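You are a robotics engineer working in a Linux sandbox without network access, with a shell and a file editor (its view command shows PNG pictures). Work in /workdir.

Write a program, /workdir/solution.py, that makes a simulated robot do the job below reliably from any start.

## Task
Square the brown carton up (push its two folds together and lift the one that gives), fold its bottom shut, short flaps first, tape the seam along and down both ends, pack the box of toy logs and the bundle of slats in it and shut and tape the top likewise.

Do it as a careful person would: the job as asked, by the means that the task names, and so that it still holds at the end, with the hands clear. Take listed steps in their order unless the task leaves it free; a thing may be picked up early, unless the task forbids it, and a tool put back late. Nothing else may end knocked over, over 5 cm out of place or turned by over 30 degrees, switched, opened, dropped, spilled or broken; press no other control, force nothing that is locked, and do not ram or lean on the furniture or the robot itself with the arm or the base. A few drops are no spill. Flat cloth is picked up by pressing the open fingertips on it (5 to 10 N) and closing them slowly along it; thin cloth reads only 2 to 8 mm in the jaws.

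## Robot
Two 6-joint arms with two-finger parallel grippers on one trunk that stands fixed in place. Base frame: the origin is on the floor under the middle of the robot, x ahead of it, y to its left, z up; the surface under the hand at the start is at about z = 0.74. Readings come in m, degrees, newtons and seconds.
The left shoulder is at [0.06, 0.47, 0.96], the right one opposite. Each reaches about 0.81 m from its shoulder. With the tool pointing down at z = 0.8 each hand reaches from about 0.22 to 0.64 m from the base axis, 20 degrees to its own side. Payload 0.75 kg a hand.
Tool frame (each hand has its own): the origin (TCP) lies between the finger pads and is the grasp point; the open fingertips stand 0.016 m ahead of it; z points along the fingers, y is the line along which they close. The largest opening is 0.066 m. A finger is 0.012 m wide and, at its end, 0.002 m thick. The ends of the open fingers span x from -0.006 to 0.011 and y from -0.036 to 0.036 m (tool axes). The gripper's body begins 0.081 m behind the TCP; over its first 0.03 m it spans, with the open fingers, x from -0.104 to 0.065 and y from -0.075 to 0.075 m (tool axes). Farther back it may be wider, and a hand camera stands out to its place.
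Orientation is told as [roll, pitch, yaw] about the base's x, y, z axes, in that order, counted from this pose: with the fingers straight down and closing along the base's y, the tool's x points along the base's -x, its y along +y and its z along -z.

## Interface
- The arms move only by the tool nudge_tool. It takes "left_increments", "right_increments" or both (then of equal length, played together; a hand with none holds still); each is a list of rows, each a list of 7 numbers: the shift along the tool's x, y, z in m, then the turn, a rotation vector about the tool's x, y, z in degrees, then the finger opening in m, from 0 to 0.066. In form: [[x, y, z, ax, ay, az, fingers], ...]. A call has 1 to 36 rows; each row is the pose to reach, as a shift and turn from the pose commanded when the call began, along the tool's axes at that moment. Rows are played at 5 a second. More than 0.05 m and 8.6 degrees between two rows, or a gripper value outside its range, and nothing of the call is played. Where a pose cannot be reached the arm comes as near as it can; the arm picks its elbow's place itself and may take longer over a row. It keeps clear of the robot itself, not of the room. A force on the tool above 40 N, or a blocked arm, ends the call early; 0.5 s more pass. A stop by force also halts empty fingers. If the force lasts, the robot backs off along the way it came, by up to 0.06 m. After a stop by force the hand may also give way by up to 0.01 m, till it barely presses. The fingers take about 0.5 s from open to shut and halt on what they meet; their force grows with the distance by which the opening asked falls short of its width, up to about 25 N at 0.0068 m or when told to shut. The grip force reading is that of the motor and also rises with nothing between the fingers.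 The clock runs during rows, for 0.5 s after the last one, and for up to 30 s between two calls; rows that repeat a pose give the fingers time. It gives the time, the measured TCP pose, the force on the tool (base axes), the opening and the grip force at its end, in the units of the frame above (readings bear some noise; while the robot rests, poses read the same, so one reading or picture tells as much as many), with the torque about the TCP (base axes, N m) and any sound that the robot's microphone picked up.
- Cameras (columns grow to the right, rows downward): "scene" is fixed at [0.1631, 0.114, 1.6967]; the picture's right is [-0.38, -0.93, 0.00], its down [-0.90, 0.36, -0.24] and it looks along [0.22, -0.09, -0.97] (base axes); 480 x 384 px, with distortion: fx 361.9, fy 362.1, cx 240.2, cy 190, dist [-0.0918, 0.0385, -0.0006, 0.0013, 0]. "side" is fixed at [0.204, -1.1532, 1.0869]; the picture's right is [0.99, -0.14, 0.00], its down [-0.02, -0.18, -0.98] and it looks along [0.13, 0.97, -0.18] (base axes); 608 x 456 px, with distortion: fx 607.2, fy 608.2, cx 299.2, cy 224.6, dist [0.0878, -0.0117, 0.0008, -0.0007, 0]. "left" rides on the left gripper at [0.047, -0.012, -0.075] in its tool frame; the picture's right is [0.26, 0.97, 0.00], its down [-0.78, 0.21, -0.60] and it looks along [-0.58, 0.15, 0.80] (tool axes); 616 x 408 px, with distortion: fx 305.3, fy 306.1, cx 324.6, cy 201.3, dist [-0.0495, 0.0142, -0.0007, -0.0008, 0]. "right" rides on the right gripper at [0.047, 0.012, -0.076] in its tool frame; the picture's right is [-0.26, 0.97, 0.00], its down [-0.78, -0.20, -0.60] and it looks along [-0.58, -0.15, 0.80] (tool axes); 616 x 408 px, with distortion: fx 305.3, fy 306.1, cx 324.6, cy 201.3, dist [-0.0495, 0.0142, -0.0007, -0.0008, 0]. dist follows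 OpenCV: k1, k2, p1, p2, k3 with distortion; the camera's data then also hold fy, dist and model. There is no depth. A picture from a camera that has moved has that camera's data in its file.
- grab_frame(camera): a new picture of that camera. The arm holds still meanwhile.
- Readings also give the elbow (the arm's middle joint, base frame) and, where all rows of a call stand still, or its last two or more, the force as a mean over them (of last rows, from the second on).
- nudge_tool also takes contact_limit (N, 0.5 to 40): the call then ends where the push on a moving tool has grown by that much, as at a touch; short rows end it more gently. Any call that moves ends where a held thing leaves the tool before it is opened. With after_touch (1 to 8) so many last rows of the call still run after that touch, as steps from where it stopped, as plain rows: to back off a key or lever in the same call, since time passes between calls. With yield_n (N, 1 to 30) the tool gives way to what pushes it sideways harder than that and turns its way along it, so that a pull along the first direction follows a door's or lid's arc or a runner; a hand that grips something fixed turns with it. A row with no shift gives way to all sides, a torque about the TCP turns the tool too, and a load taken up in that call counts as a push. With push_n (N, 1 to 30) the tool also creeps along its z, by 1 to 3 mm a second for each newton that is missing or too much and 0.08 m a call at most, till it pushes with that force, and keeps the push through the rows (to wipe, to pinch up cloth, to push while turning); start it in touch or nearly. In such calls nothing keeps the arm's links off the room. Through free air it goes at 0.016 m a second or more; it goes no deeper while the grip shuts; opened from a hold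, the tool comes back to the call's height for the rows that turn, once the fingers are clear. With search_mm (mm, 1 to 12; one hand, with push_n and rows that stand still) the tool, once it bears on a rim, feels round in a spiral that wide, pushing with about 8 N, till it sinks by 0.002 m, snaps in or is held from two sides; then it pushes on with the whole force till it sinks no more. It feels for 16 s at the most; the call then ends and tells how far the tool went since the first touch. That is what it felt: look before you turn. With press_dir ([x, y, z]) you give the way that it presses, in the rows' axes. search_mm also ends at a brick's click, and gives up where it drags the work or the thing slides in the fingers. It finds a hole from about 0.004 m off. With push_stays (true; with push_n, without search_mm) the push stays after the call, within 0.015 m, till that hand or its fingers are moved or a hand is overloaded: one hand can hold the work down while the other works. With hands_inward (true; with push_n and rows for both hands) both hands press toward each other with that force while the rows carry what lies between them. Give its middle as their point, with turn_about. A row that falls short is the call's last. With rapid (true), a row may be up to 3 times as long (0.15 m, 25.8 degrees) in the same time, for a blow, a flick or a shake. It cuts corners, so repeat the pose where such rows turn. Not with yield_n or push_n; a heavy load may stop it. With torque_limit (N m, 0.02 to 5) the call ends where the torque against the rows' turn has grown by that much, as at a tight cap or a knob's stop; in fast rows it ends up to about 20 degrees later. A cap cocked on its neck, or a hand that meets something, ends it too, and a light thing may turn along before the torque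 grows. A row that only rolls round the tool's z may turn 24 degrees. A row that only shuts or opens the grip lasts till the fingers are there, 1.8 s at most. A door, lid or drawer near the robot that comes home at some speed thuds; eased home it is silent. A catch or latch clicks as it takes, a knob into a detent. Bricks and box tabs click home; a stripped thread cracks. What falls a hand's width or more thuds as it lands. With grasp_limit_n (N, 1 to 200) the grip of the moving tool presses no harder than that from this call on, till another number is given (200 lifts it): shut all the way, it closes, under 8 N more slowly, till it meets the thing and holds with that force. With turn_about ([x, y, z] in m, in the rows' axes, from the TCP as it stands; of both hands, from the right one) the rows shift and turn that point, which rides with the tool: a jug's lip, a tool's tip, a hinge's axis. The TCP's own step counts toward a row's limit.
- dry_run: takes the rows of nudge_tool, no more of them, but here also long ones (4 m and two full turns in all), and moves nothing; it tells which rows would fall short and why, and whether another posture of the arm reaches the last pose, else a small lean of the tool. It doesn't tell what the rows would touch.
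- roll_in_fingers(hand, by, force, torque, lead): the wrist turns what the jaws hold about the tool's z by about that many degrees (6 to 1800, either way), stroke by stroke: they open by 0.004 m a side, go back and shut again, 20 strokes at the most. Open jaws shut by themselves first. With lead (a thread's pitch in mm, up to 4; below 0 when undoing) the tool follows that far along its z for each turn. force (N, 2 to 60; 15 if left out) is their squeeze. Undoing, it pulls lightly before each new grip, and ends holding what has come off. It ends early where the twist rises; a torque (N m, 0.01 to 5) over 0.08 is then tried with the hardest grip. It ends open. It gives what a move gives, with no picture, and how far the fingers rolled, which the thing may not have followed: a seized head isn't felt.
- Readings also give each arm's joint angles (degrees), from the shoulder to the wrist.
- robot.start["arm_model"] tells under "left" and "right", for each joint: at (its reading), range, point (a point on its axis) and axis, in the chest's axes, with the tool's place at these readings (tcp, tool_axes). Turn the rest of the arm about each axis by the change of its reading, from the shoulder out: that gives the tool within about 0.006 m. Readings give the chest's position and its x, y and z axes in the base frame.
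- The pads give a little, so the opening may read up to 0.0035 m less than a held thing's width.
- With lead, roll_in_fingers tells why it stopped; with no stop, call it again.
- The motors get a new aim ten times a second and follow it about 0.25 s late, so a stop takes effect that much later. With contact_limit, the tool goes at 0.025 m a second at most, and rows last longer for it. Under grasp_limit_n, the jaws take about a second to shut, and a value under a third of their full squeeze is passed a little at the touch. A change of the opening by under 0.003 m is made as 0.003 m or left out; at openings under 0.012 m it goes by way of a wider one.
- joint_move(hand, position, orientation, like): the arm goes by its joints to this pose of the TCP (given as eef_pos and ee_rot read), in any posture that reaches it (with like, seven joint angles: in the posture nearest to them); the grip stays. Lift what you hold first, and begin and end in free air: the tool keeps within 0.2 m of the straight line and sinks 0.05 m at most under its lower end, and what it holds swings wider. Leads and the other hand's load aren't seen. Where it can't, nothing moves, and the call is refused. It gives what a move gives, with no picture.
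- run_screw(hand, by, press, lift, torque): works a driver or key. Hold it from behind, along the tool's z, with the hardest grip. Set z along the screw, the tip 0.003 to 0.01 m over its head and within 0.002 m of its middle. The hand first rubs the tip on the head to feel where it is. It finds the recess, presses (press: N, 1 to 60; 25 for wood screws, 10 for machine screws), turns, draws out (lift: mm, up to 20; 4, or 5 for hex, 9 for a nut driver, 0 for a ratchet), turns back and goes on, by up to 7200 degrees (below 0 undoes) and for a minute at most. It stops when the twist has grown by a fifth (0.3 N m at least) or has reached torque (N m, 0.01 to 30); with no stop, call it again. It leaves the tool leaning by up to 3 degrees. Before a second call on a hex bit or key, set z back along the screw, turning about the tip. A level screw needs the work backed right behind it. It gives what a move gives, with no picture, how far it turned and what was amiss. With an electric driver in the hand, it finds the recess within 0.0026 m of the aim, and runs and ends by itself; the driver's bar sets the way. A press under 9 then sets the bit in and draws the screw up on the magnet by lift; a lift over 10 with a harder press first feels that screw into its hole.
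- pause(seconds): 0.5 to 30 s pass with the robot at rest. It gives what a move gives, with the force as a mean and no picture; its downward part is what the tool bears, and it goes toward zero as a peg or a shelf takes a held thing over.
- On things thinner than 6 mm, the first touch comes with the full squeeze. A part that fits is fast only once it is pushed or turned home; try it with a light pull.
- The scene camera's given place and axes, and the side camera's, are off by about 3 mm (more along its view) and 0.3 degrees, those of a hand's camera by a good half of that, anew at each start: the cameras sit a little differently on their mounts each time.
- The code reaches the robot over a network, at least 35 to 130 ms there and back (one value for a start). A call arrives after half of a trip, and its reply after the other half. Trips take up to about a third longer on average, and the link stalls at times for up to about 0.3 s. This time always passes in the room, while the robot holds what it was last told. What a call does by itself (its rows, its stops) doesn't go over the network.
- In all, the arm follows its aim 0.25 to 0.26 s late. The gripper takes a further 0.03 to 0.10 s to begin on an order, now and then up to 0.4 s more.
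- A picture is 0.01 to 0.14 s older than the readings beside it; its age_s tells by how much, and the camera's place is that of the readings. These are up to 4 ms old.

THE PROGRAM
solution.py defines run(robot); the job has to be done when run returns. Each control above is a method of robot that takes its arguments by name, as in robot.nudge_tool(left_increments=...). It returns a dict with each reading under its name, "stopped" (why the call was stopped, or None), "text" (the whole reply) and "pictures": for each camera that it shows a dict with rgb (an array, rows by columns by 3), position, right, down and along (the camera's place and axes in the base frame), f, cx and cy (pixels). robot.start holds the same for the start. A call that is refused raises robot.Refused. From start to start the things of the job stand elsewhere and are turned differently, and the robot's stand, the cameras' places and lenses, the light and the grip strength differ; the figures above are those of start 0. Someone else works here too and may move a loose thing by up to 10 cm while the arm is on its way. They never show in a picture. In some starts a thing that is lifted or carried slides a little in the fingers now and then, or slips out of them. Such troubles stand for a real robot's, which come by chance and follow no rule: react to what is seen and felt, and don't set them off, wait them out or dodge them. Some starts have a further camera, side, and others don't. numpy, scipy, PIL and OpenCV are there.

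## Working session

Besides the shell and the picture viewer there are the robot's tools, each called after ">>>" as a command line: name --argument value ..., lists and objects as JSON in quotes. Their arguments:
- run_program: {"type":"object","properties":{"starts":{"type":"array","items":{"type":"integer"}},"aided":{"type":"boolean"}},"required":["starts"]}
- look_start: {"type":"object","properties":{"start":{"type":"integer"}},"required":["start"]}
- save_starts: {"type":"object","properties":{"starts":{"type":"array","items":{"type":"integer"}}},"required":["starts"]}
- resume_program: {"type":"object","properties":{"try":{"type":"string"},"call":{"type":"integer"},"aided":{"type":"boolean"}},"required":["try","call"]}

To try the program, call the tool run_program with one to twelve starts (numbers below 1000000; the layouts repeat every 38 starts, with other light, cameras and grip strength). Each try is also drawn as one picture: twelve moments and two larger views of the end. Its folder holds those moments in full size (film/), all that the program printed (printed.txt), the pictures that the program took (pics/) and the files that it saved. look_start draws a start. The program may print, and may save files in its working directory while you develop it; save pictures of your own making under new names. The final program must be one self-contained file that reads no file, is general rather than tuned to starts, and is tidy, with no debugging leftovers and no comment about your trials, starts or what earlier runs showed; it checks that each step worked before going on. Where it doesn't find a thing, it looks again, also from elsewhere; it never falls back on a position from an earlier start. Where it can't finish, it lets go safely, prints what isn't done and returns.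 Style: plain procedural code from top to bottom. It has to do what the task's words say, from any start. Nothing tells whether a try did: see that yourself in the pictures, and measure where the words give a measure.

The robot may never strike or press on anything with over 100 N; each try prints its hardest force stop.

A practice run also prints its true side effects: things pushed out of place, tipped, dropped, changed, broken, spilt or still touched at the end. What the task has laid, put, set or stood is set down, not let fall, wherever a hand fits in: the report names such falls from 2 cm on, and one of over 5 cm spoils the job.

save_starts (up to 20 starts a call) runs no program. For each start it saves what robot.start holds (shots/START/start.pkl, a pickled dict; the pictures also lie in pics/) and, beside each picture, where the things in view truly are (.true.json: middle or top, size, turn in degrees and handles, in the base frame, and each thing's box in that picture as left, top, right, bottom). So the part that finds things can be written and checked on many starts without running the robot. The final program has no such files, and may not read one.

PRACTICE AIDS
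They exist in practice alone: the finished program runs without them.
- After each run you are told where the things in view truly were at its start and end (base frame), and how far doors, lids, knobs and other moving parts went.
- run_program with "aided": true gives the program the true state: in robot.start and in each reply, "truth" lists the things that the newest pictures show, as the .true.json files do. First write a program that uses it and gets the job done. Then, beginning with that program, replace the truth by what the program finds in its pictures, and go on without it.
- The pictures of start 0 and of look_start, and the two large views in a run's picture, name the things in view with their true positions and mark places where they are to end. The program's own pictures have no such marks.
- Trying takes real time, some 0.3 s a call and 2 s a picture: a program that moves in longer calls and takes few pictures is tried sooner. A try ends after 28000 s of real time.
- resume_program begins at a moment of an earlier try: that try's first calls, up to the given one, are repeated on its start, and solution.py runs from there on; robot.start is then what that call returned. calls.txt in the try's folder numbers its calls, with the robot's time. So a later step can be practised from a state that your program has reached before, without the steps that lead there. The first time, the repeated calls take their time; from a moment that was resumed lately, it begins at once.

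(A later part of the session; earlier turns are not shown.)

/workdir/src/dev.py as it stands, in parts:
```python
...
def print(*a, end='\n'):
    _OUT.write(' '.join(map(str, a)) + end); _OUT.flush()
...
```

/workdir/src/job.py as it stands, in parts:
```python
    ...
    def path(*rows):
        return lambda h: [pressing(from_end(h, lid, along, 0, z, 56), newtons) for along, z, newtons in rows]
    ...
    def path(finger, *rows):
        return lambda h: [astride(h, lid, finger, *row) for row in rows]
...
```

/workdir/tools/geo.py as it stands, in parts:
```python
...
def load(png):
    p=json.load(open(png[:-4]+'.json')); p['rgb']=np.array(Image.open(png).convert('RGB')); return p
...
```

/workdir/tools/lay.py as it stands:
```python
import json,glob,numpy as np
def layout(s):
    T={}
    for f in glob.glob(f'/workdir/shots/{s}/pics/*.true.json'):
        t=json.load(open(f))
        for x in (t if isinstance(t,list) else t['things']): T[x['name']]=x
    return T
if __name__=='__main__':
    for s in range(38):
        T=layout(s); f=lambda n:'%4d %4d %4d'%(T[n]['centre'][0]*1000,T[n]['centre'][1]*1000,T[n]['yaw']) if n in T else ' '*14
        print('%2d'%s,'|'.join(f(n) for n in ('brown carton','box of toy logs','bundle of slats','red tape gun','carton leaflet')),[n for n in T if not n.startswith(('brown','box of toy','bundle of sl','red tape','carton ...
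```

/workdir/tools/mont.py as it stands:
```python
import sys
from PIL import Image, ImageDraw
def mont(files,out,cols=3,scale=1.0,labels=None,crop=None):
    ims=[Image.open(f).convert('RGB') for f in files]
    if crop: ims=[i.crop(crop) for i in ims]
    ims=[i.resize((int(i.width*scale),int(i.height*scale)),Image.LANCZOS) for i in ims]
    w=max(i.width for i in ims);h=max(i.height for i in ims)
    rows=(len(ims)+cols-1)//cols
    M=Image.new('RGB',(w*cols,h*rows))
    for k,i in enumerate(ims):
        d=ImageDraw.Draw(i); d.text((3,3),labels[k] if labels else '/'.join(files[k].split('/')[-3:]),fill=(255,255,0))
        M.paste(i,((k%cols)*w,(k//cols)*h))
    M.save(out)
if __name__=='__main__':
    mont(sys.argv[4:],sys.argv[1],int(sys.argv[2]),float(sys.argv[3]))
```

```bash
cd /workdir; cat runs/066_start2/log.txt | cut -c1-200 | head -230
```

```text
#2 t2 | l [435 117 916] e[-2 1 8] a0.4 F[-8 7 -1] w66.1
#3 t5 | r [438 -274 908] e[1 1 -6] a1.0 F[10 3 -1] w66.1
#4 t6 | l [436 115 779] e[-1 -1 1] a0.1 F[3 -2 3] w55.1 | r [437 -275 783] e[0 1 -1] a0.2 F[2 1 3] w55.1
#5 t8 | l [435 117 758] e[-2 1 -1] a0.4 F[-5 4 3] w55.1 | r [437 -275 764] e[0 1 0] a0.5 F[2 0 5] w55.1
#6 t11 | l [444 102 758] e[7 12 -1] a0.9 F[10 0 -2] w55.1 | r [441 -255 805] e[4 -15 -2] a1.3 F[-1 -14 -4] w55.1
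  pic 7 square lb=0 bb=0 fb=0 lw=20 | C[444 -75 768] y90
#8 t18 | l [441 73 782] e[4 6 -3] a0.8 F[10 -2 -7] w55.3 | r [441 -171 897] e[4 3 15] a1.9 F[-8 -7 15] w55.4
  pic 9 square lb=0 rb=-0 bb=0 fb=0 lw=97 | C[444 -46 830] y91
#10 t20 | l [437 148 926] e[0 1 -1] a0.5 F[-1 0 -4] w64.3
#11 t26 | r [439 -65 861] e[2 2 8] a0.8 F[-11 -11  5] w55.4
  pic 12 over rb=-0 bb=0 fb=1 lb=0 lw=135 | C[442   1 793] y92
#13 t32 | r [437 -196 897] e[0 0 -1] a0.2 F[10 4 -3] w55.1
#14 t34 | r [437 -243 946] e[0 0 -1] a0.2 F[11 4 -1] w66.1
  find tube rb=-0 lb=0 bb=0 fb=1 lw=80 | C[443 -62 812] y92
#16 t38 | l [436 86 991] e[1 -1 -10] a0.8 F[4 -3 -4] w64.3
#17 t39 | r [451 -210 1005] e[-3 0 6] a0.9 F[-10 -2 -1] w66.1
#18 t41 | l [435 87 841] e[0 0 1] a0.3 F[0 1 3] w0.0 | r [454 -209 840] e[1 0 0] a0.2 F[-10 -2  3] w66.1
#19 t44 | l [449 64 840] e[13 14 0] a1.9 F[-10 25  8] w0.0 | r [458 -186 841] e[6 -14  1] a0.7 F[-13 -20 11] w66.1
  pic 20 clamped lb=0 rb=-0 bb=0 fb=1 lw=81 | C[452 -54 813] y89
#21 t46 | l [447 64 924] e[10 13 -7] a1.7 F[-2 12 -7] w0.0 | r [458 -186 925] e[6 -14 -5] a1.5 F[-1 -14 -6] w66.1
  pic 22 lifted lb=0 rb=-0 bb=0 fb=1 lw=89 | C[451 -58 897] y89
#23 t49 | l [380 25 919] e[6  9 -12] a1.7 F[6 8 -6] w0.0 | r [456 -213 922] e[11 -15  1] a2.4 F[12 -13 -2] w66.1
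  pic 24 half lb=0 rb=-0 bb=0 fb=1 lw=82 | C[403 -94 902] y108
#25 t52 | l [293 -35 925] e[-8 -1 -5] a1.4 F[-10 14  0] w0.0 | r [458 -219 925] e[11 -9 2] a2.6 F[6 -7 -4] w66.1
  pic 26 turned lb=0 rb=-0 bb=0 fb=1 lw=76 | C[ 357 -134  919] y139
#27 t55 | l [292 -37 866] e[-9 -2 1] a1.3 F[-6 4 7] w0.0 | r [459 -218 863] e[13 -8 6] a2.7 F[1 -9 5] w66.1
#28 t57 | l [276 -6 863] e[-1 1 -2] a0.2 F[5 -7 -6] w0.0 | r [473 -238 858] e[1 -1 1] a0.3 F[-10  0  3] w66.1
#29 t59 | l [266  5 1064] e[0 0 -1] a0.4 F[0 0 -4] w0.0 | r [481 -248 1058] e[0 0 1] a0.5 F[0 0 -6] w66.1
  find up rb=-0 lb=0 bb=0 fb=1 ft=1 lw=76 | C[ 352 -132  856] y139
#31 t62 | l [222 -13 1036] e[1 3 7] a1.0 F[-1 10 -3] w0.0
#32 t64 | r [483 -249 1038] e[-2 -1 9] a1.0 F[-18 -4 -5] w66.1
#33 t66 | l [247 -39 969] e[0 0 0] a0.2 F[-2 9 0] w55.4 | r [458 -223 968] e[0 2 -1] a0.1 F[16 4 0] w55.4
#34 t70 | l [289 -74 901] e[2 0 -6] a0.3 F[2 -5 10] w55.4 | r [416 -188 903] e[-3 2 -4] a0.7 F[1 3 8] w55.4
  pic 35 short rb=117 lb=125 fb=-2 bb=-2 bt=1 lw=87 | C[ 353 -130  856] y142
#36 t73 | l [247 -39 969] e[0 0 0] a0.3 F[2 -10 -2] w55.4 | r [457 -226 969] e[-1 -1 0] a0.3 F[-15 -4 -2] w55.4
#37 t76 | l [330 -30 948] e[1 -1 0] a0.2 F[-4 9 0] w65.5 | r [376 -234 948] e[0 1 -1] a0.2 F[11 3 -1] w65.5
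#38 t79 | l [326 -41 922] e[0 -1 0] a2.8 F[0 5 20] w63.7 | r [378 -223 922] e[-1 2 -1] a2.0 F[-9 -2 19] w64.3
  pic 39 pressed lb=115 rb=115 fb=2 bb=2 bt=1 lw=87 | C[ 353 -129  856] y142
#40 t83 | l [316 -57 920] e[9 3 -6] a0.9 F[9 -9 21] w49.0 | r [390 -199 920] e[-8 5 -6] a2.6 F[-16  0 18] w50.2
  pic 41 rolled rb=112 lb=112 fb=63 bb=64 bt=8 ft=-4 lw=91 | C[ 354 -126  856] y138
#42 t86 | r [399 -219 931] e[-5 2 -1] a0.9 F[0 4 5] w66.1
  pic 43 out lb=113 rb=88 bb=66 fb=62 bt=7 ft=-3 lw=91 | C[ 354 -126  856] y138
#44 t88 | r [402 -219 909] e[-3 2 -2] a0.9 F[5 2 23] w66.1
  pic 45 down lb=113 bb=66 bt=6 ft=-2 lw=92 | C[ 352 -128  856] y137
#46 t92 | l [306 -39 930] e[5 3 -2] a0.8 F[7 -12  4] w66.1
  pic 47 out bb=63 ft=-2 bt=6 lw=92 | C[ 352 -127  856] y137
#48 t93 | l [302 -44 909] e[2 0 -1] a0.7 F[2 -5 25] w65.5
  pic 49 down bt=6 ft=-2 lw=92 | C[ 351 -127  856] y137
#50 t100 | l [313 -80 968] e[1 0 -2] a0.2 F[-1 0 2] w65.5
#51 t102 | l [310 -86 923] e[2 3 1] a0.6 F[0 2 22] w65.3
#52 t105 | r [479 -285 999] e[-1 -1 0] a0.3 F[-15 -3 -4] w66.1
  pic 53 shut bt=2 ft=1 lw=92 | C[ 348 -131  856] y137
#55 t107 | r [401 -418 1019] e[1 2 -1] a0.3 F[9 0 2] w66.1
#56 t109 | r [400 -382 955] e[2 0 -3] a0.6 F[9 4 0] w66.1
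#57 t113 | r [398 -381 759] e[0 1 1] a0.3 F[-5 -1 5] w66.1
#58 t115 | r [399 -382 759] e[1 0 1] a0.5 F[-7 -3 3] w21.8
#59 t117 | r [399 -382 856] e[1 0 -2] a0.4 F[0 -1 -8] w21.8
#60 t119 | r [400 -382 1057] e[2 0 -1] a0.2 F[2  2 -11] w21.8
  find shut bt=2 ft=2 lw=92 | C[ 348 -131  856] y137
#62 t123 | r [571 -319 1118] e[4  1 -10] a1.1 F[15 -1 -1] w21.8
  gun pry -0.2 piv -14.1 [34  4 -6]
#64 t126 | r [585 -344 965] e[1 -1 -3] a0.4 F[-1 0 -1] w21.8
  pic 65 roller [-148   -2  -46] read [-147    0  -44] lean -47 pry 0 piv 0 bt=2 ft=2 lw=92 | C[ 348 -131  856] y137
  gun pry 0.5 piv 0.4 [34  3 -6]
#67 t129 | r [561 -325 970] e[3 -8 2] a2.1 F[19 -5 -5] w22.0
  pic 68 roller [-121    0  -47] read [-119   -1  -44] lean -45 pry 1 piv -0 bt=2 ft=2 lw=92 | C[ 348 -131  856] y137
#69 t134 | r [538 -298 1062] e[2 1 1] a0.4 F[14 -1 -2] w22.0 heard: rip
  pic 70 roller [-113    2   13] read [-109    2   17] lean -33 pry 2 piv -0 bt=2 ft=2 lw=92 | C[ 348 -131  856] y137
#71 t141 | r [419 -189 1105] e[0 0 14] a2.5 F[10 3 7] w21.8 heard: rip, rip, rip
#72 t142 | r [408 -180 1105] e[0 -1 14] a2.5 F[7 4 6] w21.8 heard: rip
  pic 73 roller [ 0  1 14] read [-4  8 13] lean -12 pry -1 piv 2 bt=2 ft=2 lw=92 | C[ 348 -132  856] y137
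#74 t147 | l [360 -62 961] e[0 0 0] a0.3 F[-8 10 -1] w0.0
#75 t149 | l [363 -65 922] e[3 -3 21] a2.2 F[0 1 17] w0.0
#76 t154 | r [338 -116 1104] e[0 -2 14] a2.7 F[2 -1 2] w21.8 heard: rip, rip, rip
  pic 77 roller [96  1 14] read [93  7 13] lean -12 pry -1 piv 2 ft=4 lw=92 | C[ 346 -133  856] y137
#78 t161 | r [217  -2 1083] e[-2 1 -2] a0.7 F[-1 -12 -8] w22.1
#79 t167 | r [147  61 1021] e[-3 0 -1] a0.9 F[3 -15 -4] w22.3
  pic 80 roller [124   0 -11] read [115  -1  -4] lean 61 pry -3 piv -1 ft=3 lw=92 | C[ 346 -133  856] y137
#81 t169 | r [150 58 978] e[-6 2 -1] a1.9 F[-5 5 -1] w22.7 heard: rip, rip
  pic 82 roller [124   2 -60] read [113   2 -49] lean 59 pry -5 piv -1 ft=3 lw=92 | C[ 347 -133  856] y137
#83 t175 | r [223  -8 1054] e[-4 2 3] a1.6 F[-2 14 -2] w22.9 heard: snap
  pic 84 roller [132   3 -47] read [113   2 -42] lean 23 pry -6 piv -1 ft=3 lw=92 | C[ 347 -133  856] y137
#85 t178 | r [239 -22 1156] e[0 -1 1] a0.5 F[0  1 -10] w22.9
  pic 86 roller [157   1  50] read [139  -1  51] lean 10 pry -5 piv -1 ft=3 lw=92 | C[ 347 -133  856] y137
#87 t183 | r [551 -314 1163] e[-1 -1 -4] a0.3 F[-15  1 -12] w21.8
#88 t187 | l [219 -12 1042] e[-1 1 1] a0.3 F[0 -1 -5] w66.1
#89 t191 | r [398 -377 1010] e[2 2 -3] a0.6 F[9 6 -2] w21.8
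#90 t194 | r [395 -379 814] e[-1 0 1] a0.3 F[-5 -1 3] w21.8
#91 t196 | r [396 -380 765] e[0 -1 0] a0.3 F[-4 -1 3] w21.8
#92 t199 | r [396 -377 961] e[-1 1 -2] a0.5 F[0 -1 -5] w65.7
  find up ft=1 bt=1 lw=92 | C[ 347 -131  856] y137
#94 t202 | l [242 -29 1017] e[1 -3 -5] a0.7 F[3 -9 -2] w66.1
#95 t205 | r [456 -235 1025] e[-2 0 7] a1.0 F[-16 -3 -4] w65.7
#96 t207 | l [241 -26 862] e[0 0 0] a0.4 F[0 -2 4] w0.0 | r [458 -235 860] e[-1 0 2] a0.2 F[4 0 4] w65.7
#97 t209 | l [260 -49 855] e[-8 2 -6] a1.5 F[-12 19  4] w0.0 | r [441 -222 858] e[9 -12  0] a1.5 F[20 -5 -1] w65.9
  pic 98 clamped ft=1 bt=1 lw=92 | C[ 350 -131  856] y135
#99 t211 | l [260 -51 934] e[-8  0 -12] a1.7 F[-8 11 -6] w0.0 | r [439 -224 941] e[8 -14 -1] a1.8 F[8 -9 -4] w65.9
  pic 100 lifted ft=1 lw=92 | C[ 348 -132  937] y135
#101 t216 | l [295 -12 940] e[-6 1 -6] a1.3 F[-4 3 -4] w0.0 | r [430 -222 936] e[12 -16  1] a2.7 F[-2 -15  2] w66.1
  pic 102 half ft=1 lw=92 | C[ 354 -118  934] y124
#103 t222 | l [318 16 937] e[0 4 -9] a1.1 F[0 5 -4] w0.0 | r [426 -207 944] e[12 -18 -5] a2.1 F[17 -12 -3] w65.7
  pic 104 turned ft=1 lw=92 | C[364 -96 921] y116
#105 t227 | l [315 15 800] e[-3 5 -7] a0.9 F[-10 19  7] w0.0 | r [425 -205 805] e[10 -16 -3] a1.8 F[-4 -17  4] w66.1
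#106 t229 | l [303 43 806] e[1 0 0] a0.3 F[5 -6 -5] w0.0 | r [431 -221 807] e[0 1 -1] a0.2 F[-9 -2 3] w65.7
#107 t231 | l [296  57 1006] e[1 0 0] a0.3 F[-1 0 -5] w0.0 | r [438 -236 1006] e[0 0 -2] a0.3 F[-1 0 -5] w65.7
  find open ft=1 lw=92 | C[364 -90 787] y118
#109 t235 | l [337  70 1005] e[1 2 6] a0.8 F[-4 7 -2] w0.0
#110 t236 | r [394 -247 996] e[3 1 -4] a1.0 F[11 2 1] w65.7
#111 t240 | l [404 -63 902] e[-2 -1 0] a0.3 F[2 -2 4] w0.0 | r [321 -117 903] e[-1 1 2] a0.2 F[3 0 3] w0.0
#112 t243 | l [450 -41 894] e[-8 -8 5] a1.1 F[-12  4  4] w0.0 | r [274 -145 893] e[4 2 5] a1.2 F[14 8 1] w0.0
  pic 113 splay bt=-39 ft=-37 lw=92 | C[364 -93 787] y116
#114 t245 | l [415 -57 902] e[-1 -1 -1] a0.2 F[10 -14 -1] w0.0 | r [311 -125 904] e[0 -1 1] a0.3 F[-7 -6 0] w0.0
#115 t248 | l [325 108 1008] e[0 -2 0] a0.2 F[5 -8 0] w0.0 | r [404 -290 1008] e[1 1 0] a0.2 F[-10 -1 -3] w0.0
  find open bt=-16 ft=-16 lw=92 | C[365 -90 787] y117
#118 t249 | l [324 111 1007] e[-1 0 -1] a0.5 F[5 -6 0] w65.9
#119 t251 | l [415 254 958] e[2 -4 10] a1.5 F[1 0 2] w65.9
#120 t253 | l [445 238 835] e[0 0 1] a0.2 F[-6 4 2] w65.9
#121 t255 | l [446 239 784] e[0 1 0] a0.1 F[2 -3 2] w65.9
#122 t257 | l [445 239 783] e[0 1 -1] a0.1 F[-1 0 5] w50.6
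#123 t263 | l [349 -58 959] e[-1 1 -2] a0.2 F[-7 12 -4] w50.6
  pic 124 over box ft=-16 bt=-16 lw=92 | C[365 -90 787] y117
#125 t267 | l [371 -109 814] e[-3 -1 -3] a0.7 F[0 -2 2] w50.6
  pic 126 entering bt=-16 ft=-16 lw=92 | C[365 -90 787] y117
#127 t268 | l [371 -109 792] e[-2 -1 3] a0.5 F[-3 5 6] w50.6
  pic 128 in box bt=-16 ft=-16 lw=92 | C[365 -90 787] y117
#129 t273 | l [315 10 971] e[2 -2 0] a0.2 F[6 -11  0] w65.5
  pic 130 packed bt=-16 ft=-16 lw=92 | C[364 -89 787] y117
#132 t274 | l [315 11 971] e[1 -1 0] a0.2 F[5 -10  0] w65.5
#133 t276 | l [507 198 943] e[-2 -1 8] a0.8 F[-8 6 -1] w65.5
#134 t278 | l [542 180 822] e[1 0 0] a0.1 F[-9 6 2] w65.5
#135 t280 | l [541 182 771] e[0 2 -1] a0.3 F[-7 5 4] w65.5
#136 t281 | l [543 181 771] e[2 1 -1] a0.1 F[-9 6 5] w31.5
#137 t288 | l [349 -59 959] e[-1 1 -2] a0.3 F[-6 12 -3] w31.5
  pic 138 over box bt=-16 ft=-16 lw=92 | C[364 -89 787] y117
#139 t291 | l [371 -110 846] e[-2 -2 -1] a0.5 F[2 -4 3] w31.5
  pic 140 entering bt=-16 ft=-16 lw=92 | C[364 -89 787] y117
#141 t292 | l [371 -110 822] e[-3 -2 3] a0.6 F[2 -3 5] w31.5
  pic 142 in box bt=-16 ft=-16 lw=92 | C[364 -89 787] y117
#143 t297 | l [314 11 970] e[1 -1 -1] a0.2 F[6 -10  1] w47.5
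  pic 144 packed bt=-16 ft=-16 lw=92 | C[364 -89 787] y117
  find open bt=-16 ft=-16 lw=92 | C[364 -89 787] y117
#146 t300 | l [300 40 968] e[2 -3 -4] a0.4 F[6 -10 -2] w47.5
#147 t302 | r [428 -223 980] e[-2 -3 6] a0.7 F[-10 -3 -1] w0.0
#148 t304 | l [297 42 812] e[0 -2 0] a0.3 F[-3 6 4] w0.0 | r [430 -219 815] e[0 0 1] a0.5 F[3 0 3] w65.9
#149 t307 | l [313 16 811] e[0 0 0] a0.1 F[0 1 0] w0.0 | r [425 -204 814] e[0 0 0] a0.1 F[-1 -2 0] w66.1 stopped in row 8 (left hand): the force on the tool passed its limit at 40 N (the readings are 
  pic 150 clamped ft=-16 bt=-16 lw=92 | C[368 -92 787] y118
#151 t308 | l [314 15 812] e[-1 5 -1] a0.5 F[-12 24  6] w0.0 | r [425 -204 814] e[11 -17  0] a1.9 F[-2 -19 -2] w66.1
  pic 152 lifted ft=-16 bt=-16 lw=92 | C[369 -92 788] y118
#153 t310 | l [300 -14 812] e[-2 3 -1] a0.6 F[-11 22  4] w0.0 | r [438 -214 821] e[13 -14  7] a2.6 F[-3 -15  3] w66.1
  pic 154 half ft=-16 bt=-16 lw=92 | C[ 368 -112  790] y126
#155 t312 | l [286 -45 812] e[-5 1 0] a0.7 F[-12 20  2] w0.0 | r [448 -224 822] e[13 -13  8] a2.6 F[-3 -12  1] w66.1
  pic 156 turned ft=-16 bt=-16 lw=92 | C[ 365 -134  791] y134
#157 t312 | l [286 -45 813] e[-5 1 0] a0.7 F[-11 18  3] w0.0 | r [449 -225 822] e[13 -13  8] a2.5 F[-4 -12  2] w66.1
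#158 t314 | l [268 -22 823] e[3 -4 10] a1.5 F[4 -9 -5] w0.0 | r [463 -238 824] e[3 1 10] a1.3 F[-13 -2  2] w65.9
#159 t316 | l [256  -7 1023] e[1 0 10] a1.4 F[-1 0 -6] w0.0 | r [470 -250 1025] e[0 0 11] a1.3 F[-1 0 -5] w65.9
  find open ft=-16 bt=-16 lw=92 | C[ 354 -124  787] y131
#161 t319 | l [240  5 971] e[2 -3 12] a1.8 F[1 -1 2] w0.0
#162 t320 | r [472 -256 972] e[2 0 13] a1.6 F[2 1 4] w65.9
#163 t322 | l [261 -19 900] e[0 -1 1] a0.3 F[-3 8 3] w56.0 | r [448 -230 899] e[1 0 0] a0.4 F[3 0 3] w56.0
#164 t326 | l [298 -60 846] e[2 -2 0] a0.4 F[2 -5 12] w56.0 | r [411 -189 845] e[-1 1 -1] a0.4 F[-10 -2 10] w56.0
  pic 165 short rt=96 lt=97 ft=-16 bt=-16 lw=92 | C[ 352 -125  787] y132
#166 t328 | l [262 -19 898] e[1 -1 -1] a0.1 F[4 -9 -4] w56.0 | r [447 -229 899] e[0 1 0] a0.4 F[-12 -2  0] w56.0
#167 t331 | l [344 -18 879] e[1 1 0] a0.2 F[-4 8 2] w66.1 | r [364 -229 879] e[0 0 0] a0.2 F[0 0 2] w65.9
#168 t333 | l [341 -29 859] e[2 0 7] a3.0 F[-3 9 26] w64.3 | r [368 -217 858] e[0 3 5] a2.9 F[-7 -3 26] w64.3
  pic 169 pressed rt=97 lt=97 bt=5 ft=-3 lw=92 | C[ 353 -125  787] y133
#170 t338 | l [318 -48 858] e[0 -2 3] a1.2 F[4 -11 24] w48.8 | r [383 -198 856] e[-7 3 1] a2.4 F[-14 -2 26] w49.7
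  pic 171 rolled rt=97 lt=97 bt=60 ft=58 lw=92 | C[ 352 -126  787] y132
#172 t340 | r [373 -193 870] e[0 0 -1] a0.1 F[-7 -4 2] w50.2 stopped in row 8 (left hand): the force on the tool passed its limit at 53 N (the readings are from after the stop); the commanded pose is 
  pic 173 out rt=95 lt=96 bt=62 ft=59 lw=92 | C[ 351 -126  795] y131
#174 t343 | r [394 -214 844] e[-1 4 4] a1.1 F[1 3 9] w66.1
  pic 175 down rt=89 lt=91 ft=55 bt=86 lw=92 | C[ 350 -124  787] y131
#176 t346 | l [316 -41 910] e[2 -12 48] a5.4 F[6 -13 -2] w66.1
  pic 177 out rt=90 lt=90 bt=88 ft=28 lw=92 | C[ 354 -128  787] y130
#178 t348 | l [310 -42 874] e[-3 -13 34] a4.2 F[0 -2 4] w66.1
  pic 179 down rt=90 lt=90 bt=89 ft=28 lw=92 | C[ 354 -128  787] y130
#180 t355 | l [320 -79 965] e[-1 -11 65] a7.2 F[-4 10 0] w66.1
#181 t357 | l [306 -94 899] e[-9 -18 48] a6.0 F[-6 2 8] w65.0
#182 t360 | r [463 -291 933] e[2 0 3] a1.1 F[-11 -2 -2] w65.9
  pic 183 shut lt=88 bt=52 ft=50 rt=88 lw=92 | C[ 360 -121  788] y128
#185 t362 | r [401 -420 1020] e[1 0 0] a0.8 F[10 -2 0] w65.9
#186 t364 | r [402 -379 956] e[2 0 -2] a0.8 F[8 3 -1] w65.9
#187 t368 | r [400 -379 760] e[0 0 2] a0.1 F[-5 -2 4] w65.9
#188 t369 | r [401 -379 760] e[1 0 2] a0.3 F[-6 -2 5] w21.8
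#189 t372 | r [400 -380 856] e[0 -1 -2] a0.5 F[1 -1 -9] w21.8
#190 t374 | r [400 -378 1058] e[0 1 0] a0.5 F[2  0 -10] w21.8
  find shut lt=88 bt=52 ft=51 rt=88 lw=92 | C[ 361 -120  788] y128
#192 t378 | r [552 -339 1049] e[3 1 -8] a1.0 F[13 0 -2] w21.8
  gun pry 0.3 piv -14.7 [35  4 -7]
#194 t380 | r [563 -365 896] e[-1 0 -1] a0.6 F[-11  3 -2] w21.8
  pic 195 roller [-146   -2  -43] read [-145   -2  -42] lean -48 pry 0 piv 0 lt=88 bt=52 ft=52 rt=88 lw=92 | C[ 361 -120  788] y128
  gun pry 0.1 piv 0.2 [35  3 -7]
#197 t383 | r [544 -344 900] e[4 -8 2] a1.8 F[14 -7 -8] w21.8 heard: rip
  pic 198 roller [-120    0  -45] read [-119    0  -43] lean -46 pry 1 piv 0 lt=88 bt=52 ft=52 rt=88 lw=92 | C[ 361 -120  788] y128
#199 t388 | r [523 -314 991] e[0 -1 0] a0.1 F[12 -1 -6] w22.0 heard: snap, rip
  pic 200 roller [-111   -1   13] read [-109    0   17] lean -33 pry 2 piv 0 lt=88 bt=52 ft=53 rt=88 lw=92 | C[ 361 -119  788] y128
#201 t396 | r [425 -190 1033] e[2 -2 12] a1.9 F[7 2 1] w21.8
#202 t397 | r [417 -180 1031] e[3 -4 10] a1.7 F[6 1 -1] w21.8
  pic 203 roller [-8 -2  8] read [-12   5   8] lean -10 pry -1 piv 2 bt=50 lt=88 ft=29 rt=92 lw=92 | C[ 349 -106  788] y125
#204 t401 | l [386 -67 959] e[2 -13 67] a7.0 F[-9 10 -2] w0.0
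#205 t404 | l [391 -72 898] e[7 -18 67] a7.1 F[1 -1 3] w0.0
#206 t408 | r [358 -103 1023] e[4 -2 3] a0.8 F[-4 -8 -3] w21.8 heard: snap
  pic 207 roller [88  0  0] read [86  4  0] lean -10 pry -1 piv 1 ft=27 bt=46 lt=88 lw=92 | C[320 -74 788] y124
#208 t416 | r [252  28 1018] e[1 0 7] a1.1 F[0 -12 -1] w21.8
#209 t421 | r [196 99 950] e[1 -1 -2] a0.5 F[3 -19 -3] w21.8
  pic 210 roller [113  -4  -2] read [111   0  -2] lean 65 pry -0 piv 1 ft=27 rt=87 bt=44 lt=88 lw=92 | C[301 -58 788] y128
#211 t424 | r [202 93 919] e[2 0 11] a2.9 F[0 1 7] w23.2
  pic 212 roller [88 -1 -5] read [ 97   4 -25] lean 74 pry 7 piv 1 ft=27 rt=87 bt=44 lt=88 lw=92 | C[301 -58 788] y128
#213 t429 | r [264  18 1006] e[4 1 25] a3.4 F[2 12 7] w23.9
  pic 214 roller [71  6 -4] read [ 96  12 -16] lean 40 pry 8 piv 2 ft=25 rt=87 bt=44 lt=88 lw=92 | C[301 -58 787] y128
#215 t433 | r [270  4 1085] e[0 -1 1] a0.3 F[1  1 -11] w21.8
  pic 216 roller [139  -7  49] read [139   0  51] lean 15 pry 0 piv 1 ft=25 rt=87 bt=40 lt=88 lw=92 | C[298 -54 788] y129
#217 t437 | r [535 -331 1094] e[-1 -1 -3] a0.1 F[-12  0 -9] w21.8
#218 t441 | l [251  13 1023] e[-2 -2 52] a7.0 F[4 -10  0] w66.1
#219 t445 | r [401 -374 1009] e[2 2 -3] a0.8 F[9 5 -3] w21.8
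#220 t447 | r [398 -377 815] e[-1 -1 2] a0.4 F[-6 -2 2] w21.8
#221 t450 | r [398 -377 764] e[0 -1 -1] a0.5 F[-3 -2 3] w21.8
#222 t453 | r [398 -377 960] e[0 -1 -3] a0.5 F[0 0 -4] w66.1
#223 t454 | l [246 -18 852] e[4 -6 29] a3.2 F[-3 15 21] w65.2
#225 t457 | r [466 -261 829] e[0 0 7] a0.9 F[-11 -3  1] w66.1
```

```bash
cd /workdir; ls runs | tr '\n' ' '; ls runs/006_start2 | head -80 | tr '\n' ' '; python3 tools/lay.py; python3 - <<'E'
import sys; sys.path.insert(0,'tools')
from mont import mont
mont(['shots/%d/pics/000_scene.png'%s for s in (0,2,6,9,18,23)],'v/a.png',3,0.8)
E
```

```text
003_start2 004_start2 005_start2 006_start2 006_start23 006_start4 007_start2 007_start23 008_start2 009_start2 010_start2 010_start23 010_start4 011_start2 012_start2 013_start2 014_start2 015_start2 016_start2 017_start2 018_start2 019_start2 020_start2 021_start2 022_start2 023_start2 024_start2 025_start2 026_start2 027_start2 028_start2 029_start2 030_start2 031_start2 032_start2 033_start2 034_start2 035_start2 036_start2 037_start2 038_start2 039_start2 040_start2 041_start2 042_start2 043_start2 044_start2 045_start2 046_start2 047_start2 048_start2 049_start2 050_start2 051_start2 052_start2 053_start2 054_start2 055_start2 056_start2 057_start2 058_start2 059_start2 060_start2 061_start2 062_start2 063_start2 064_start2 065_start2 066_start2 066_start23 calls.txt film film.png log.pkl log.txt p0002_left.json p0002_left.png p0003_right.json p0003_right.png p0005_left.json p0005_left.png p0006_right.json p0006_right.png p0008_left.json p0008_left.png p0009_right.json p0009_right.png p0011_left.json p0011_left.png p0012_right.json p0012_right.png p0014_left.json p0014_left.png p0015_right.json p0015_right.png p0017_left.json p0017_left.png p0018_right.json p0018_right.png p0020_left.json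 p0020_left.png p0021_right.json p0021_right.png p0023_left.json p0023_left.png p0024_right.json p0024_right.png p0026_left.json p0026_left.png p0027_right.json p0027_right.png p0029_left.json p0029_left.png p0030_right.json p0030_right.png p0032_left.json p0032_left.png p0033_right.json p0033_right.png p0035_left.json p0035_left.png p0036_right.json p0036_right.png p0038_left.json p0038_left.png p0039_right.json p0039_right.png p0041_left.json p0041_left.png p0042_right.json p0042_right.png p0044_left.json p0044_left.png p0045_right.json p0045_right.png p0047_left.json p0047_left.png p0048_right.json p0048_right.png p0050_left.json p0050_left.png p0051_right.json p0051_right.png p0053_left.json p0053_left.png p0054_right.json p0054_right.png p0056_left.json p0056_left.png p0057_right.json  0  377  -25  -85| 342  185   74| 563  203  174|              | 663  -61  -84 []
 1  351  -58  -84| 373  138  -25| 550  123   -3|              | 702 -135  -85 []
 2  437  -10  -90| 446  238    2| 542  180    0| 456 -364    0| 741  -80  -90 []
 3  437  -60  -90| 330  129  106| 581  163 -160|              |               []
 4  465  -77 -105| 419  133 -147| 667  146  178| 462 -408   -1| 741 -130  -90 []
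 5  414  -74  -90| 320  132  108| 465  156  -12| 442 -448   11|               []
 6  366  -28  -83| 338  179 -152| 580  220 -156| 464 -397   -1| 616  -67  -92 []
 7  453 -109 -101| 344  132  112| 537  120  -79| 506 -455    3|               []
 8  390  -14  -91| 619  177    2| 558   -3  -79| 456 -414    0| 741 -130  -90 []
 9  470  -34  -83| 404  237    0| 434  170    3| 435 -359   -8| 715  -38  -84 []
10  487  -60  -90| 408  164 -151| 603  158    6|              |               []
11               | 345  126  167| 512  115  -60|              |               ['packing scale tare button', 'packing scale']
12  437  -60  -90| 308  143  113| 601  161 -162| 456 -414    0|               ['packing scale tare button', 'packing scale']
13  422  -73  -79| 394  123  -18| 588  141 -156| 521 -423   -2|               []
14               | 338  101  156| 568  156  167| 456 -414    0|               ['packing scale tare button', 'packing scale']
15  370    5  -63| 375  195  173| 575  217  176|              | 685  -37  -85 []
16  379  -50  -91| 380  140   64| 563  175   -4| 460 -455    2| 668 -151  -91 []
17  366  -71  -60| 345  134  147| 504  153  151| 463 -435   10|               []
18  428  -45 -117| 351  155  -19| 510  150 -150|              |               []
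19  445  -86  -76| 338  125   75| 486  120  -25| 445 -442   -2| 748 -158  -90 []
20  474  -14 -107| 428  179   10| 567  250    0|              |               []
21  409  -95 -112| 324  134  106| 511  116  173| 457 -418   -5|               []
22  394 -119  -85| 373  108   23| 569  150   -1| 471 -444    6|               []
23  459   27  -85| 336  201   15| 505  199 -165| 466 -391    4| 730    4  -91 []
24  437  -60  -90| 316  128    1| 542  130    0| 456 -414    0|               []
25               | 330  110   14| 510  156   17| 433 -442   -3| 745 -126  -91 []
26  437  -60  -90| 389  152 -119| 561  147  -42|              |               ['packing scale tare button', 'packing scale']
27  371  -78  -92| 414  138  -17| 581  147 -163| 438 -444   13|               []
28  379  -77  -91| 391  114    5| 544  119 -123| 523 -456    3|               []
29               | 479  252  -80| 576  104  -83| 449 -348   -2| 736  -11  -86 []
30  470   -3 -104| 340  246  -84| 508  219  123| 432 -353    2|               []
31  437  -60  -90| 367  130    0| 522  156    6| 456 -415    0|               []
32               | 397  136  109| 575  123  -20|              |               ['packing scale tare button', 'packing scale', 'notepad', 'right finishing bench drawer']
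33  422  -94 -111| 444  103  157| 643  160   32| 443 -438   -6|               []
34  448  -68  -91| 335  148    7| 499  132   35|              |               []
35  416  -83  -85| 415  152  -59| 637  129   51| 455 -425    1|               []
36  437   40  -90| 388  241  -43| 554  267  -27|              |               []
37               | 383  118  106| 518  118   33|              |               ['packing scale tare button', 'packing scale']
```

View /workdir/v/a.png

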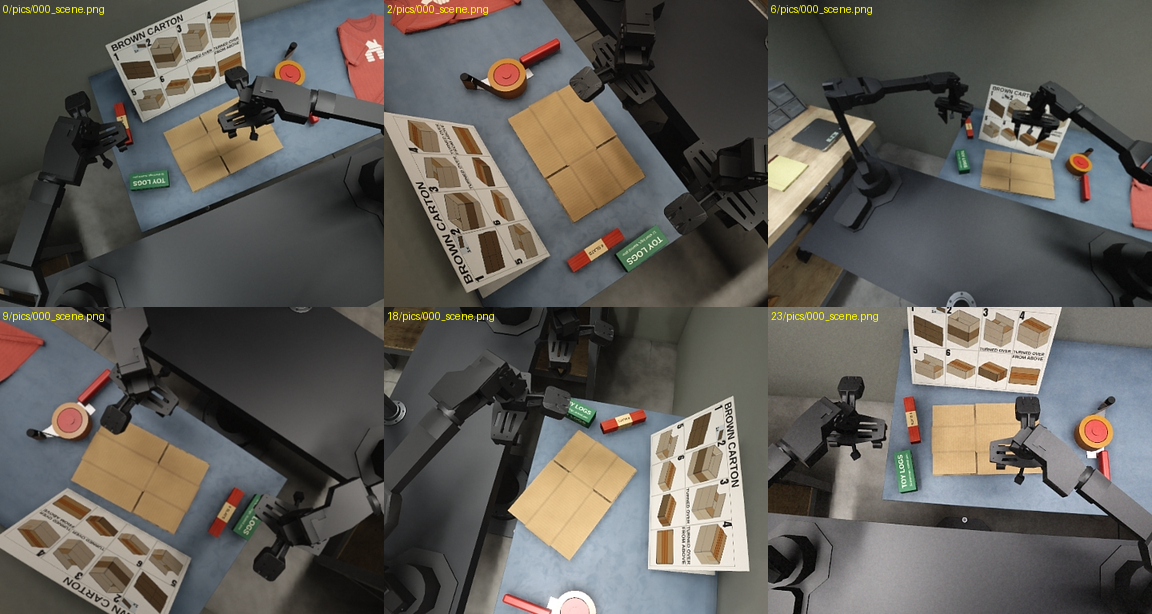

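```bash
cd /workdir/tools; time python3 design.py 2>&1 | tail -12; cat leaf.py | head -60; cat ../exp/e4.py | head -40; head -20 ../runs/006_start2/log.txt; python3 -c "
import pickle;L=pickle.load(open('../runs/006_start2/log.pkl','rb'));print(L[0].keys(),L[0]['reply'].keys(),L[1].keys(),L[1]['reply'].keys(), L[1].get('S',{}).keys())"
```

```text
Counter({('scene', 'radial', (384, 480, 3)): 38, ('right', 'radial', (408, 616, 3)): 38, ('left', 'radial', (408, 616, 3)): 38})
prior 12.415282273858354
3 1.56
   [((0.34, 0.3, 0.98, 0.0), [16, -26, 150, -92, -26, 75]), ((0.42, 0.36, 0.92, -60.0), [-14, 20, 127, 82, 77, -83]), ((0.3, 0.12, 1.16, 90.0), [79, -2, 92, -58, 78, -20])]
   [((0.3, -0.16, 1.16, -60.0), [74, 0, 83, -47, 92, 7]), ((0.3, -0.4, 1.1, 30.0), [-18, -40, 129, 47, 75, -39]), ((0.38, -0.28, 0.98, -60.0), [46, -14, 146, -111, 32, 63])]
4 0.95
   [((0.42, 0.12, 1.16, 0.0), [46, 11, 61, -5, 78, 10]), ((0.34, 0.18, 0.92, -60.0), [39, 7, 150, -18, -52, 71]), ((0.3, 0.36, 1.04, -90.0), [-22, -24, 148, 77, 82, -27]), ((0.34, 0.24, 1.04, 90.0), [58, -23, 145, -103, 36, 22])]
   [((0.42, -0.16, 1.16, 0.0), [46, 11, 60, -12, 87, 28]), ((0.3, -0.4, 1.04, 90.0), [-33, -27, 148, 74, 84, -24]), ((0.34, -0.28, 0.98, 60.0), [19, -22, 154, -63, -30, 113]), ((0.34, -0.34, 1.04, -90.0), [40, -40, 154, -95, 24, 7])]
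5 0.69
   [((0.38, 0.36, 1.04, 90.0), [2, -30, 151, -70, -32, -39]), ((0.34, 0.18, 0.92, -60.0), [39, 7, 150, -18, -52, 71]), ((0.42, 0.12, 1.16, 0.0), [46, 11, 61, -5, 78, 10]), ((0.42, 0.18, 0.92, 60.0), [48, 14, 136, -148, 46, 100]), ((0.3, 0.36, 0.98, -90.0), [-24, -8, 155, 83, 83, -53])]
   [((0.42, -0.16, 1.16, 0.0), [46, 11, 60, -12, 87, 28]), ((0.3, -0.4, 0.98, 60.0), [-32, -21, 155, 75, 75, -66]), ((0.34, -0.22, 0.92, 30.0), [51, -2, 152, 28, -38, 18]), ((0.42, -0.28, 0.98, -90.0), [39, -6, 145, -140, 38, 58]), ((0.3, -0.22, 1.1, -90.0), [77, -16, 120, -66, 75, -2])]
import sys; sys.path.insert(0,'tools')
from geo import *
import glob,os
from scipy.optimize import least_squares
from scipy.spatial.transform import Rotation as Rot
LEAF={2:([0.741,-0.08],-90.),4:([0.741,-0.13],-90.),23:([0.73,0.004],-91.),8:([0.741,-0.13],-90.),9:([0.715,-0.038],-84.),0:([0.663,-0.061],-84.)}
def frame(s):
    c,y=LEAF[s]; a=np.radians(y); u=np.array([np.cos(a),np.sin(a),0]); v=np.array([-u[1],u[0],0])
    o=np.array([*c,0.7415])-0.0965*v
    e=v*0.1255+np.array([0,0,0.269]); e/=np.linalg.norm(e)
    return o,u,e
RES=0.001
def rect(p,s):
    o,u,e=frame(s)
    A,B=np.meshgrid(np.arange(-0.23,0.23,RES),np.arange(0.32,-0.02,-RES))
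    uv=np.nan_to_num(project(p,o+A[...,None]*u+B[...,None]*e),nan=-1).astype(np.float32)
    return cv2.remap(p['rgb'],uv[...,0],uv[...,1],cv2.INTER_CUBIC)
if __name__=='__main__':
    ims=[]
    for s in (2,4,23):
      for c in ('scene','side'):
        im=rect(load(f'shots/{s}/pics/000_{c}.png'),s).copy(); cv2.rectangle(im,(20,23),(440,320),(255,0,0),1); ims.append(im)
    Image.fromarray(np.vstack([np.hstack(ims[::2]),np.hstack(ims[1::2])])).save('v/a.png')
def experiment():
    known(2)
    c=np.array([0.437,-0.01,0.74])
    RL=aim(-90,75); RR=turn(X,20)@TOOL_DOWN
    TL=(0.011,0,0.016); TR=(0.003,-0.034,0.016)
    pl=c+Y*(0.105+0.03); pr=c-Y*(0.245+0.018)
    jump('left',*at(pl+UP*0.15,RL,TL)); jump('right',*at(pr+UP*0.15,RR,TR))
    g=dict(left=at(pl+UP*0.02,RL,TL),right=at(pr+UP*0.02,RR,TR))
    move(**g); settle(**g); snap('side')
    for h,p,R,T in (('left',pl,RL,TL),('right',pr,RR,TR)):
        move(**{h:(S['cmd'][h][0]-UP*0.024,None)},step=0.004)
        say(h,mm(where(h,T)))
    snap('side','right','left')
    move(left=(S['cmd']['left'][0]-Y*0.018,None),right=(S['cmd']['right'][0]+Y*0.018,None),step=0.005)
    say(mm(where('left',TL)),mm(where('right',TR)))
    snap('side')
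    for k in range(3):
        move(right=(S['cmd']['right'][0]+Y*0.005,None),step=0.005)
        say(mm(where('left',TL)),mm(where('right',TR)))
    snap('side','right')
    p0=S['cmd']['right'][0].copy()
    for a in (10,20,35,50,70,90):
        d=0.14*np.array([0,1-np.cos(np.radians(a)),np.sin(np.radians(a))])
        move(right=(p0+d-UP*0.008*a/90,None),step=0.006)
        say(a,mm(where('left',TL)),mm(where('right',TR)))
        snap('side')
#1 t3.1 nudge | l [392 318 915] e[ 0 -2  6] F[1 0 3] w66.1 | r [ 356 -238 1044] e[ 0  1 -1] F[6 6 3] w66.1
#4 t5.5 nudge | l [ 395  128 1030] e[-4  2  0] F[-5  6 -3] w66.1 | r [ 362 -314  950] e[2 1 9] F[1 1 2] w66.1
#7 t7.5 nudge | l [350 173 955] e[ 26 -32  34] F[ 6 -6 -1] w66.1 | r [ 418 -234  973] e[-17 -25  -4] F[-8 -4 -1] w66.1 left hand out of reach, approached as far as the arm can: row 4 (row 4: the arm can't take that pose from this posture; short by 0.027 m and 4.0 degrees)
#10 t10.9 nudge | l [ 500  229 1039] e[ 27 -43  50] F[-10   1  -3] w66.1 | r [ 322 -379  978] e[ -7 -25  -5] F[6 6 1] w66.1
#13 t13.2 nudge | l [ 445  238 1047] e[ 33 -45  44] F[ 8 -3  3] w66.1 | r [ 295 -295  959] e[-12 -34 -13] F[-3 -6 -1] w66.1
#16 t14.8 nudge | l [ 441  237 1041] e[ 29 -46  38] F[ 0  0 -6] w66.1 | r [ 296 -294  959] e[-11 -33 -13] F[-2 -6 -1] w66.1
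#19 t16.3 nudge | l [ 444  239 1050] e[ 32 -45  47] F[ 8 -3  3] w66.1 | r [ 296 -289  959] e[-11 -28 -13] F[2 7 0] w66.1
#22 t18.0 nudge | l [ 438  239 1032] e[ 46 -39  82] F[ 9 -4  2] w66.1 | r [ 318 -303  956] e[-105   12    6] F[-5 -3  0] w66.1 right hand out of reach, approached as far as the arm can: row 3 (row 3: the arm can't take that pose from this posture; short by 0.011 m and 6.0 degrees)
#25 t21.0 nudge | l [ 447  110 1165] e[112 -27 114] F[-10  10 -10] w66.1 | r [ 370 -263  918] e[-87 -14 -17] F[-2 -6  4] w66.1
#28 t24.7 nudge | l [ 504  247 1106] e[ 87 -24  59] F[12 -2  2] w66.1 | r [ 209 -251  926] e[-129   33 -116] F[ 2  8 -3] w66.1
#31 t27.1 nudge | l [ 439  191 1154] e[112 -30  95] F[ 0  0 -5] w66.1 | r [ 301 -171  850] e[-105  -16 -164] F[-1 -6  4] w66.1
#34 t30.2 nudge | l [ 499  268 1086] e[ 50 -38  74] F[ 2 -1  4] w66.1 | r [ 303 -160  894] e[-136   34 -152] F[ 0 -3  5] w66.1 right hand out of reach, approached as far as the arm can: row 12 (row 12: the arm would meet the robot's body; short by 0.005 m and 10.0 degrees)
#37 t31.8 nudge | l [ 504  267 1070] e[ 55 -39  57] F[12 -2  2] w66.1 | r [ 303 -162  894] e[-135   32 -152] F[ 0 -6  5] w66.1
#40 t33.0 nudge | l [ 492  276 1075] e[ 44 -30  63] F[12 -2  0] w66.1 | r [ 303 -161  894] e[-135   33 -153] F[ 0 -6  4] w66.1 right hand out of reach, approached as far as the arm can: row 1 (row 1: the arm would meet the robot's body; short by 0.014 m and 4.0 degrees)
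#43 t34.3 nudge | l [ 469  229 1067] e[ 98 108 134] F[11 -2  1] w66.1 | r [ 298 -184  873] e[-21  99 -83] F[10 12 -7] w66.1 right hand out of reach, approached as far as the arm can: row 3 (row 3: the arm would meet the robot's body; short by 0.014 m and 8.0 degrees) the right wrist leant on something, up to 11 N
#46 t35.2 nudge | l [ 475  241 1076] e[57 31 23] F[-10   0  -4] w66.1 | r [ 298 -183  876] e[-148   39 -113] F[ 0 -6  4] w66.1 right hand out of reach, approached as far as the arm can: row 1 (row 1: the arm would meet the robot's body; short by 0.011 m and 5.0 degrees)
#49 t36.2 nudge | l [ 475  224 1066] e[ -4  53 135] F[ 3 -1  3] w66.1 | r [ 297 -184  876] e[ -49  126 -144] F[4 0 0] w66.1 right hand out of reach, approached as far as the arm can: row 1 (row 1: the arm would meet the robot's body; short by 0.02 m and 6.0 degrees)
#52 t38.0 nudge | l [ 434  275 1178] e[ 66  67 165] F[ 0 -1 -6] w66.1 | r [ 327 -152  904] e[ -79  175 -121] F[-1 -3 -4] w66.1
#55 t39.3 nudge | l [ 402  253 1130] e[ 21  56 228] F[ 9 -2  4] w66.1 | r [ 354 -182  862] e[  3  33 -81] F[0 4 2] w66.1 right hand out of reach, approached as far as the arm can: row 3 (row 3: the arm would meet the robot's body; short by 0.015 m and 4.0 degrees)
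#58 t40.8 nudge | l [ 402  249 1128] e[ 21  52 226] F[ 5 -1 -1] w66.1 | r [ 355 -181  860] e[  4  35 -82] F[1 2 2] w66.1 right hand out of reach, approached as far as the arm can: row 4 (row 4: the arm would meet the robot's body; short by 0.004 m and 1.0 degrees)
dict_keys(['n', 'name', 'kw', 'cmd', 'reply', 'S']) dict_keys(['stopped', 'text', 'time_s', 'left_eef_pos', 'left_ee_rot', 'left_ft_force', 'left_moment', 'left_gripper_width', 'left_grasp_force', 'left_joint angles', 'left_elbow', 'right_eef_pos', 'right_ee_rot', 'right_ft_force', 'right_moment', 'right_gripper_width', 'right_grasp_force', 'right_joint angles', 'right_elbow', "left joints allow a turn about the tool's z of", "right joints allow a turn about the tool's z of", 'chest position', 'chest axes']) dict_keys(['n', 'name', 'kw', 'cmd', 'reply', 'S']) dict_keys(['stopped', 'text', 'taken']) dict_keys(['at', 'force', 'width', 'joints', 'cmd', 'grip'])
real	0m3.945s
user	0m4.023s
sys	0m0.068s
```

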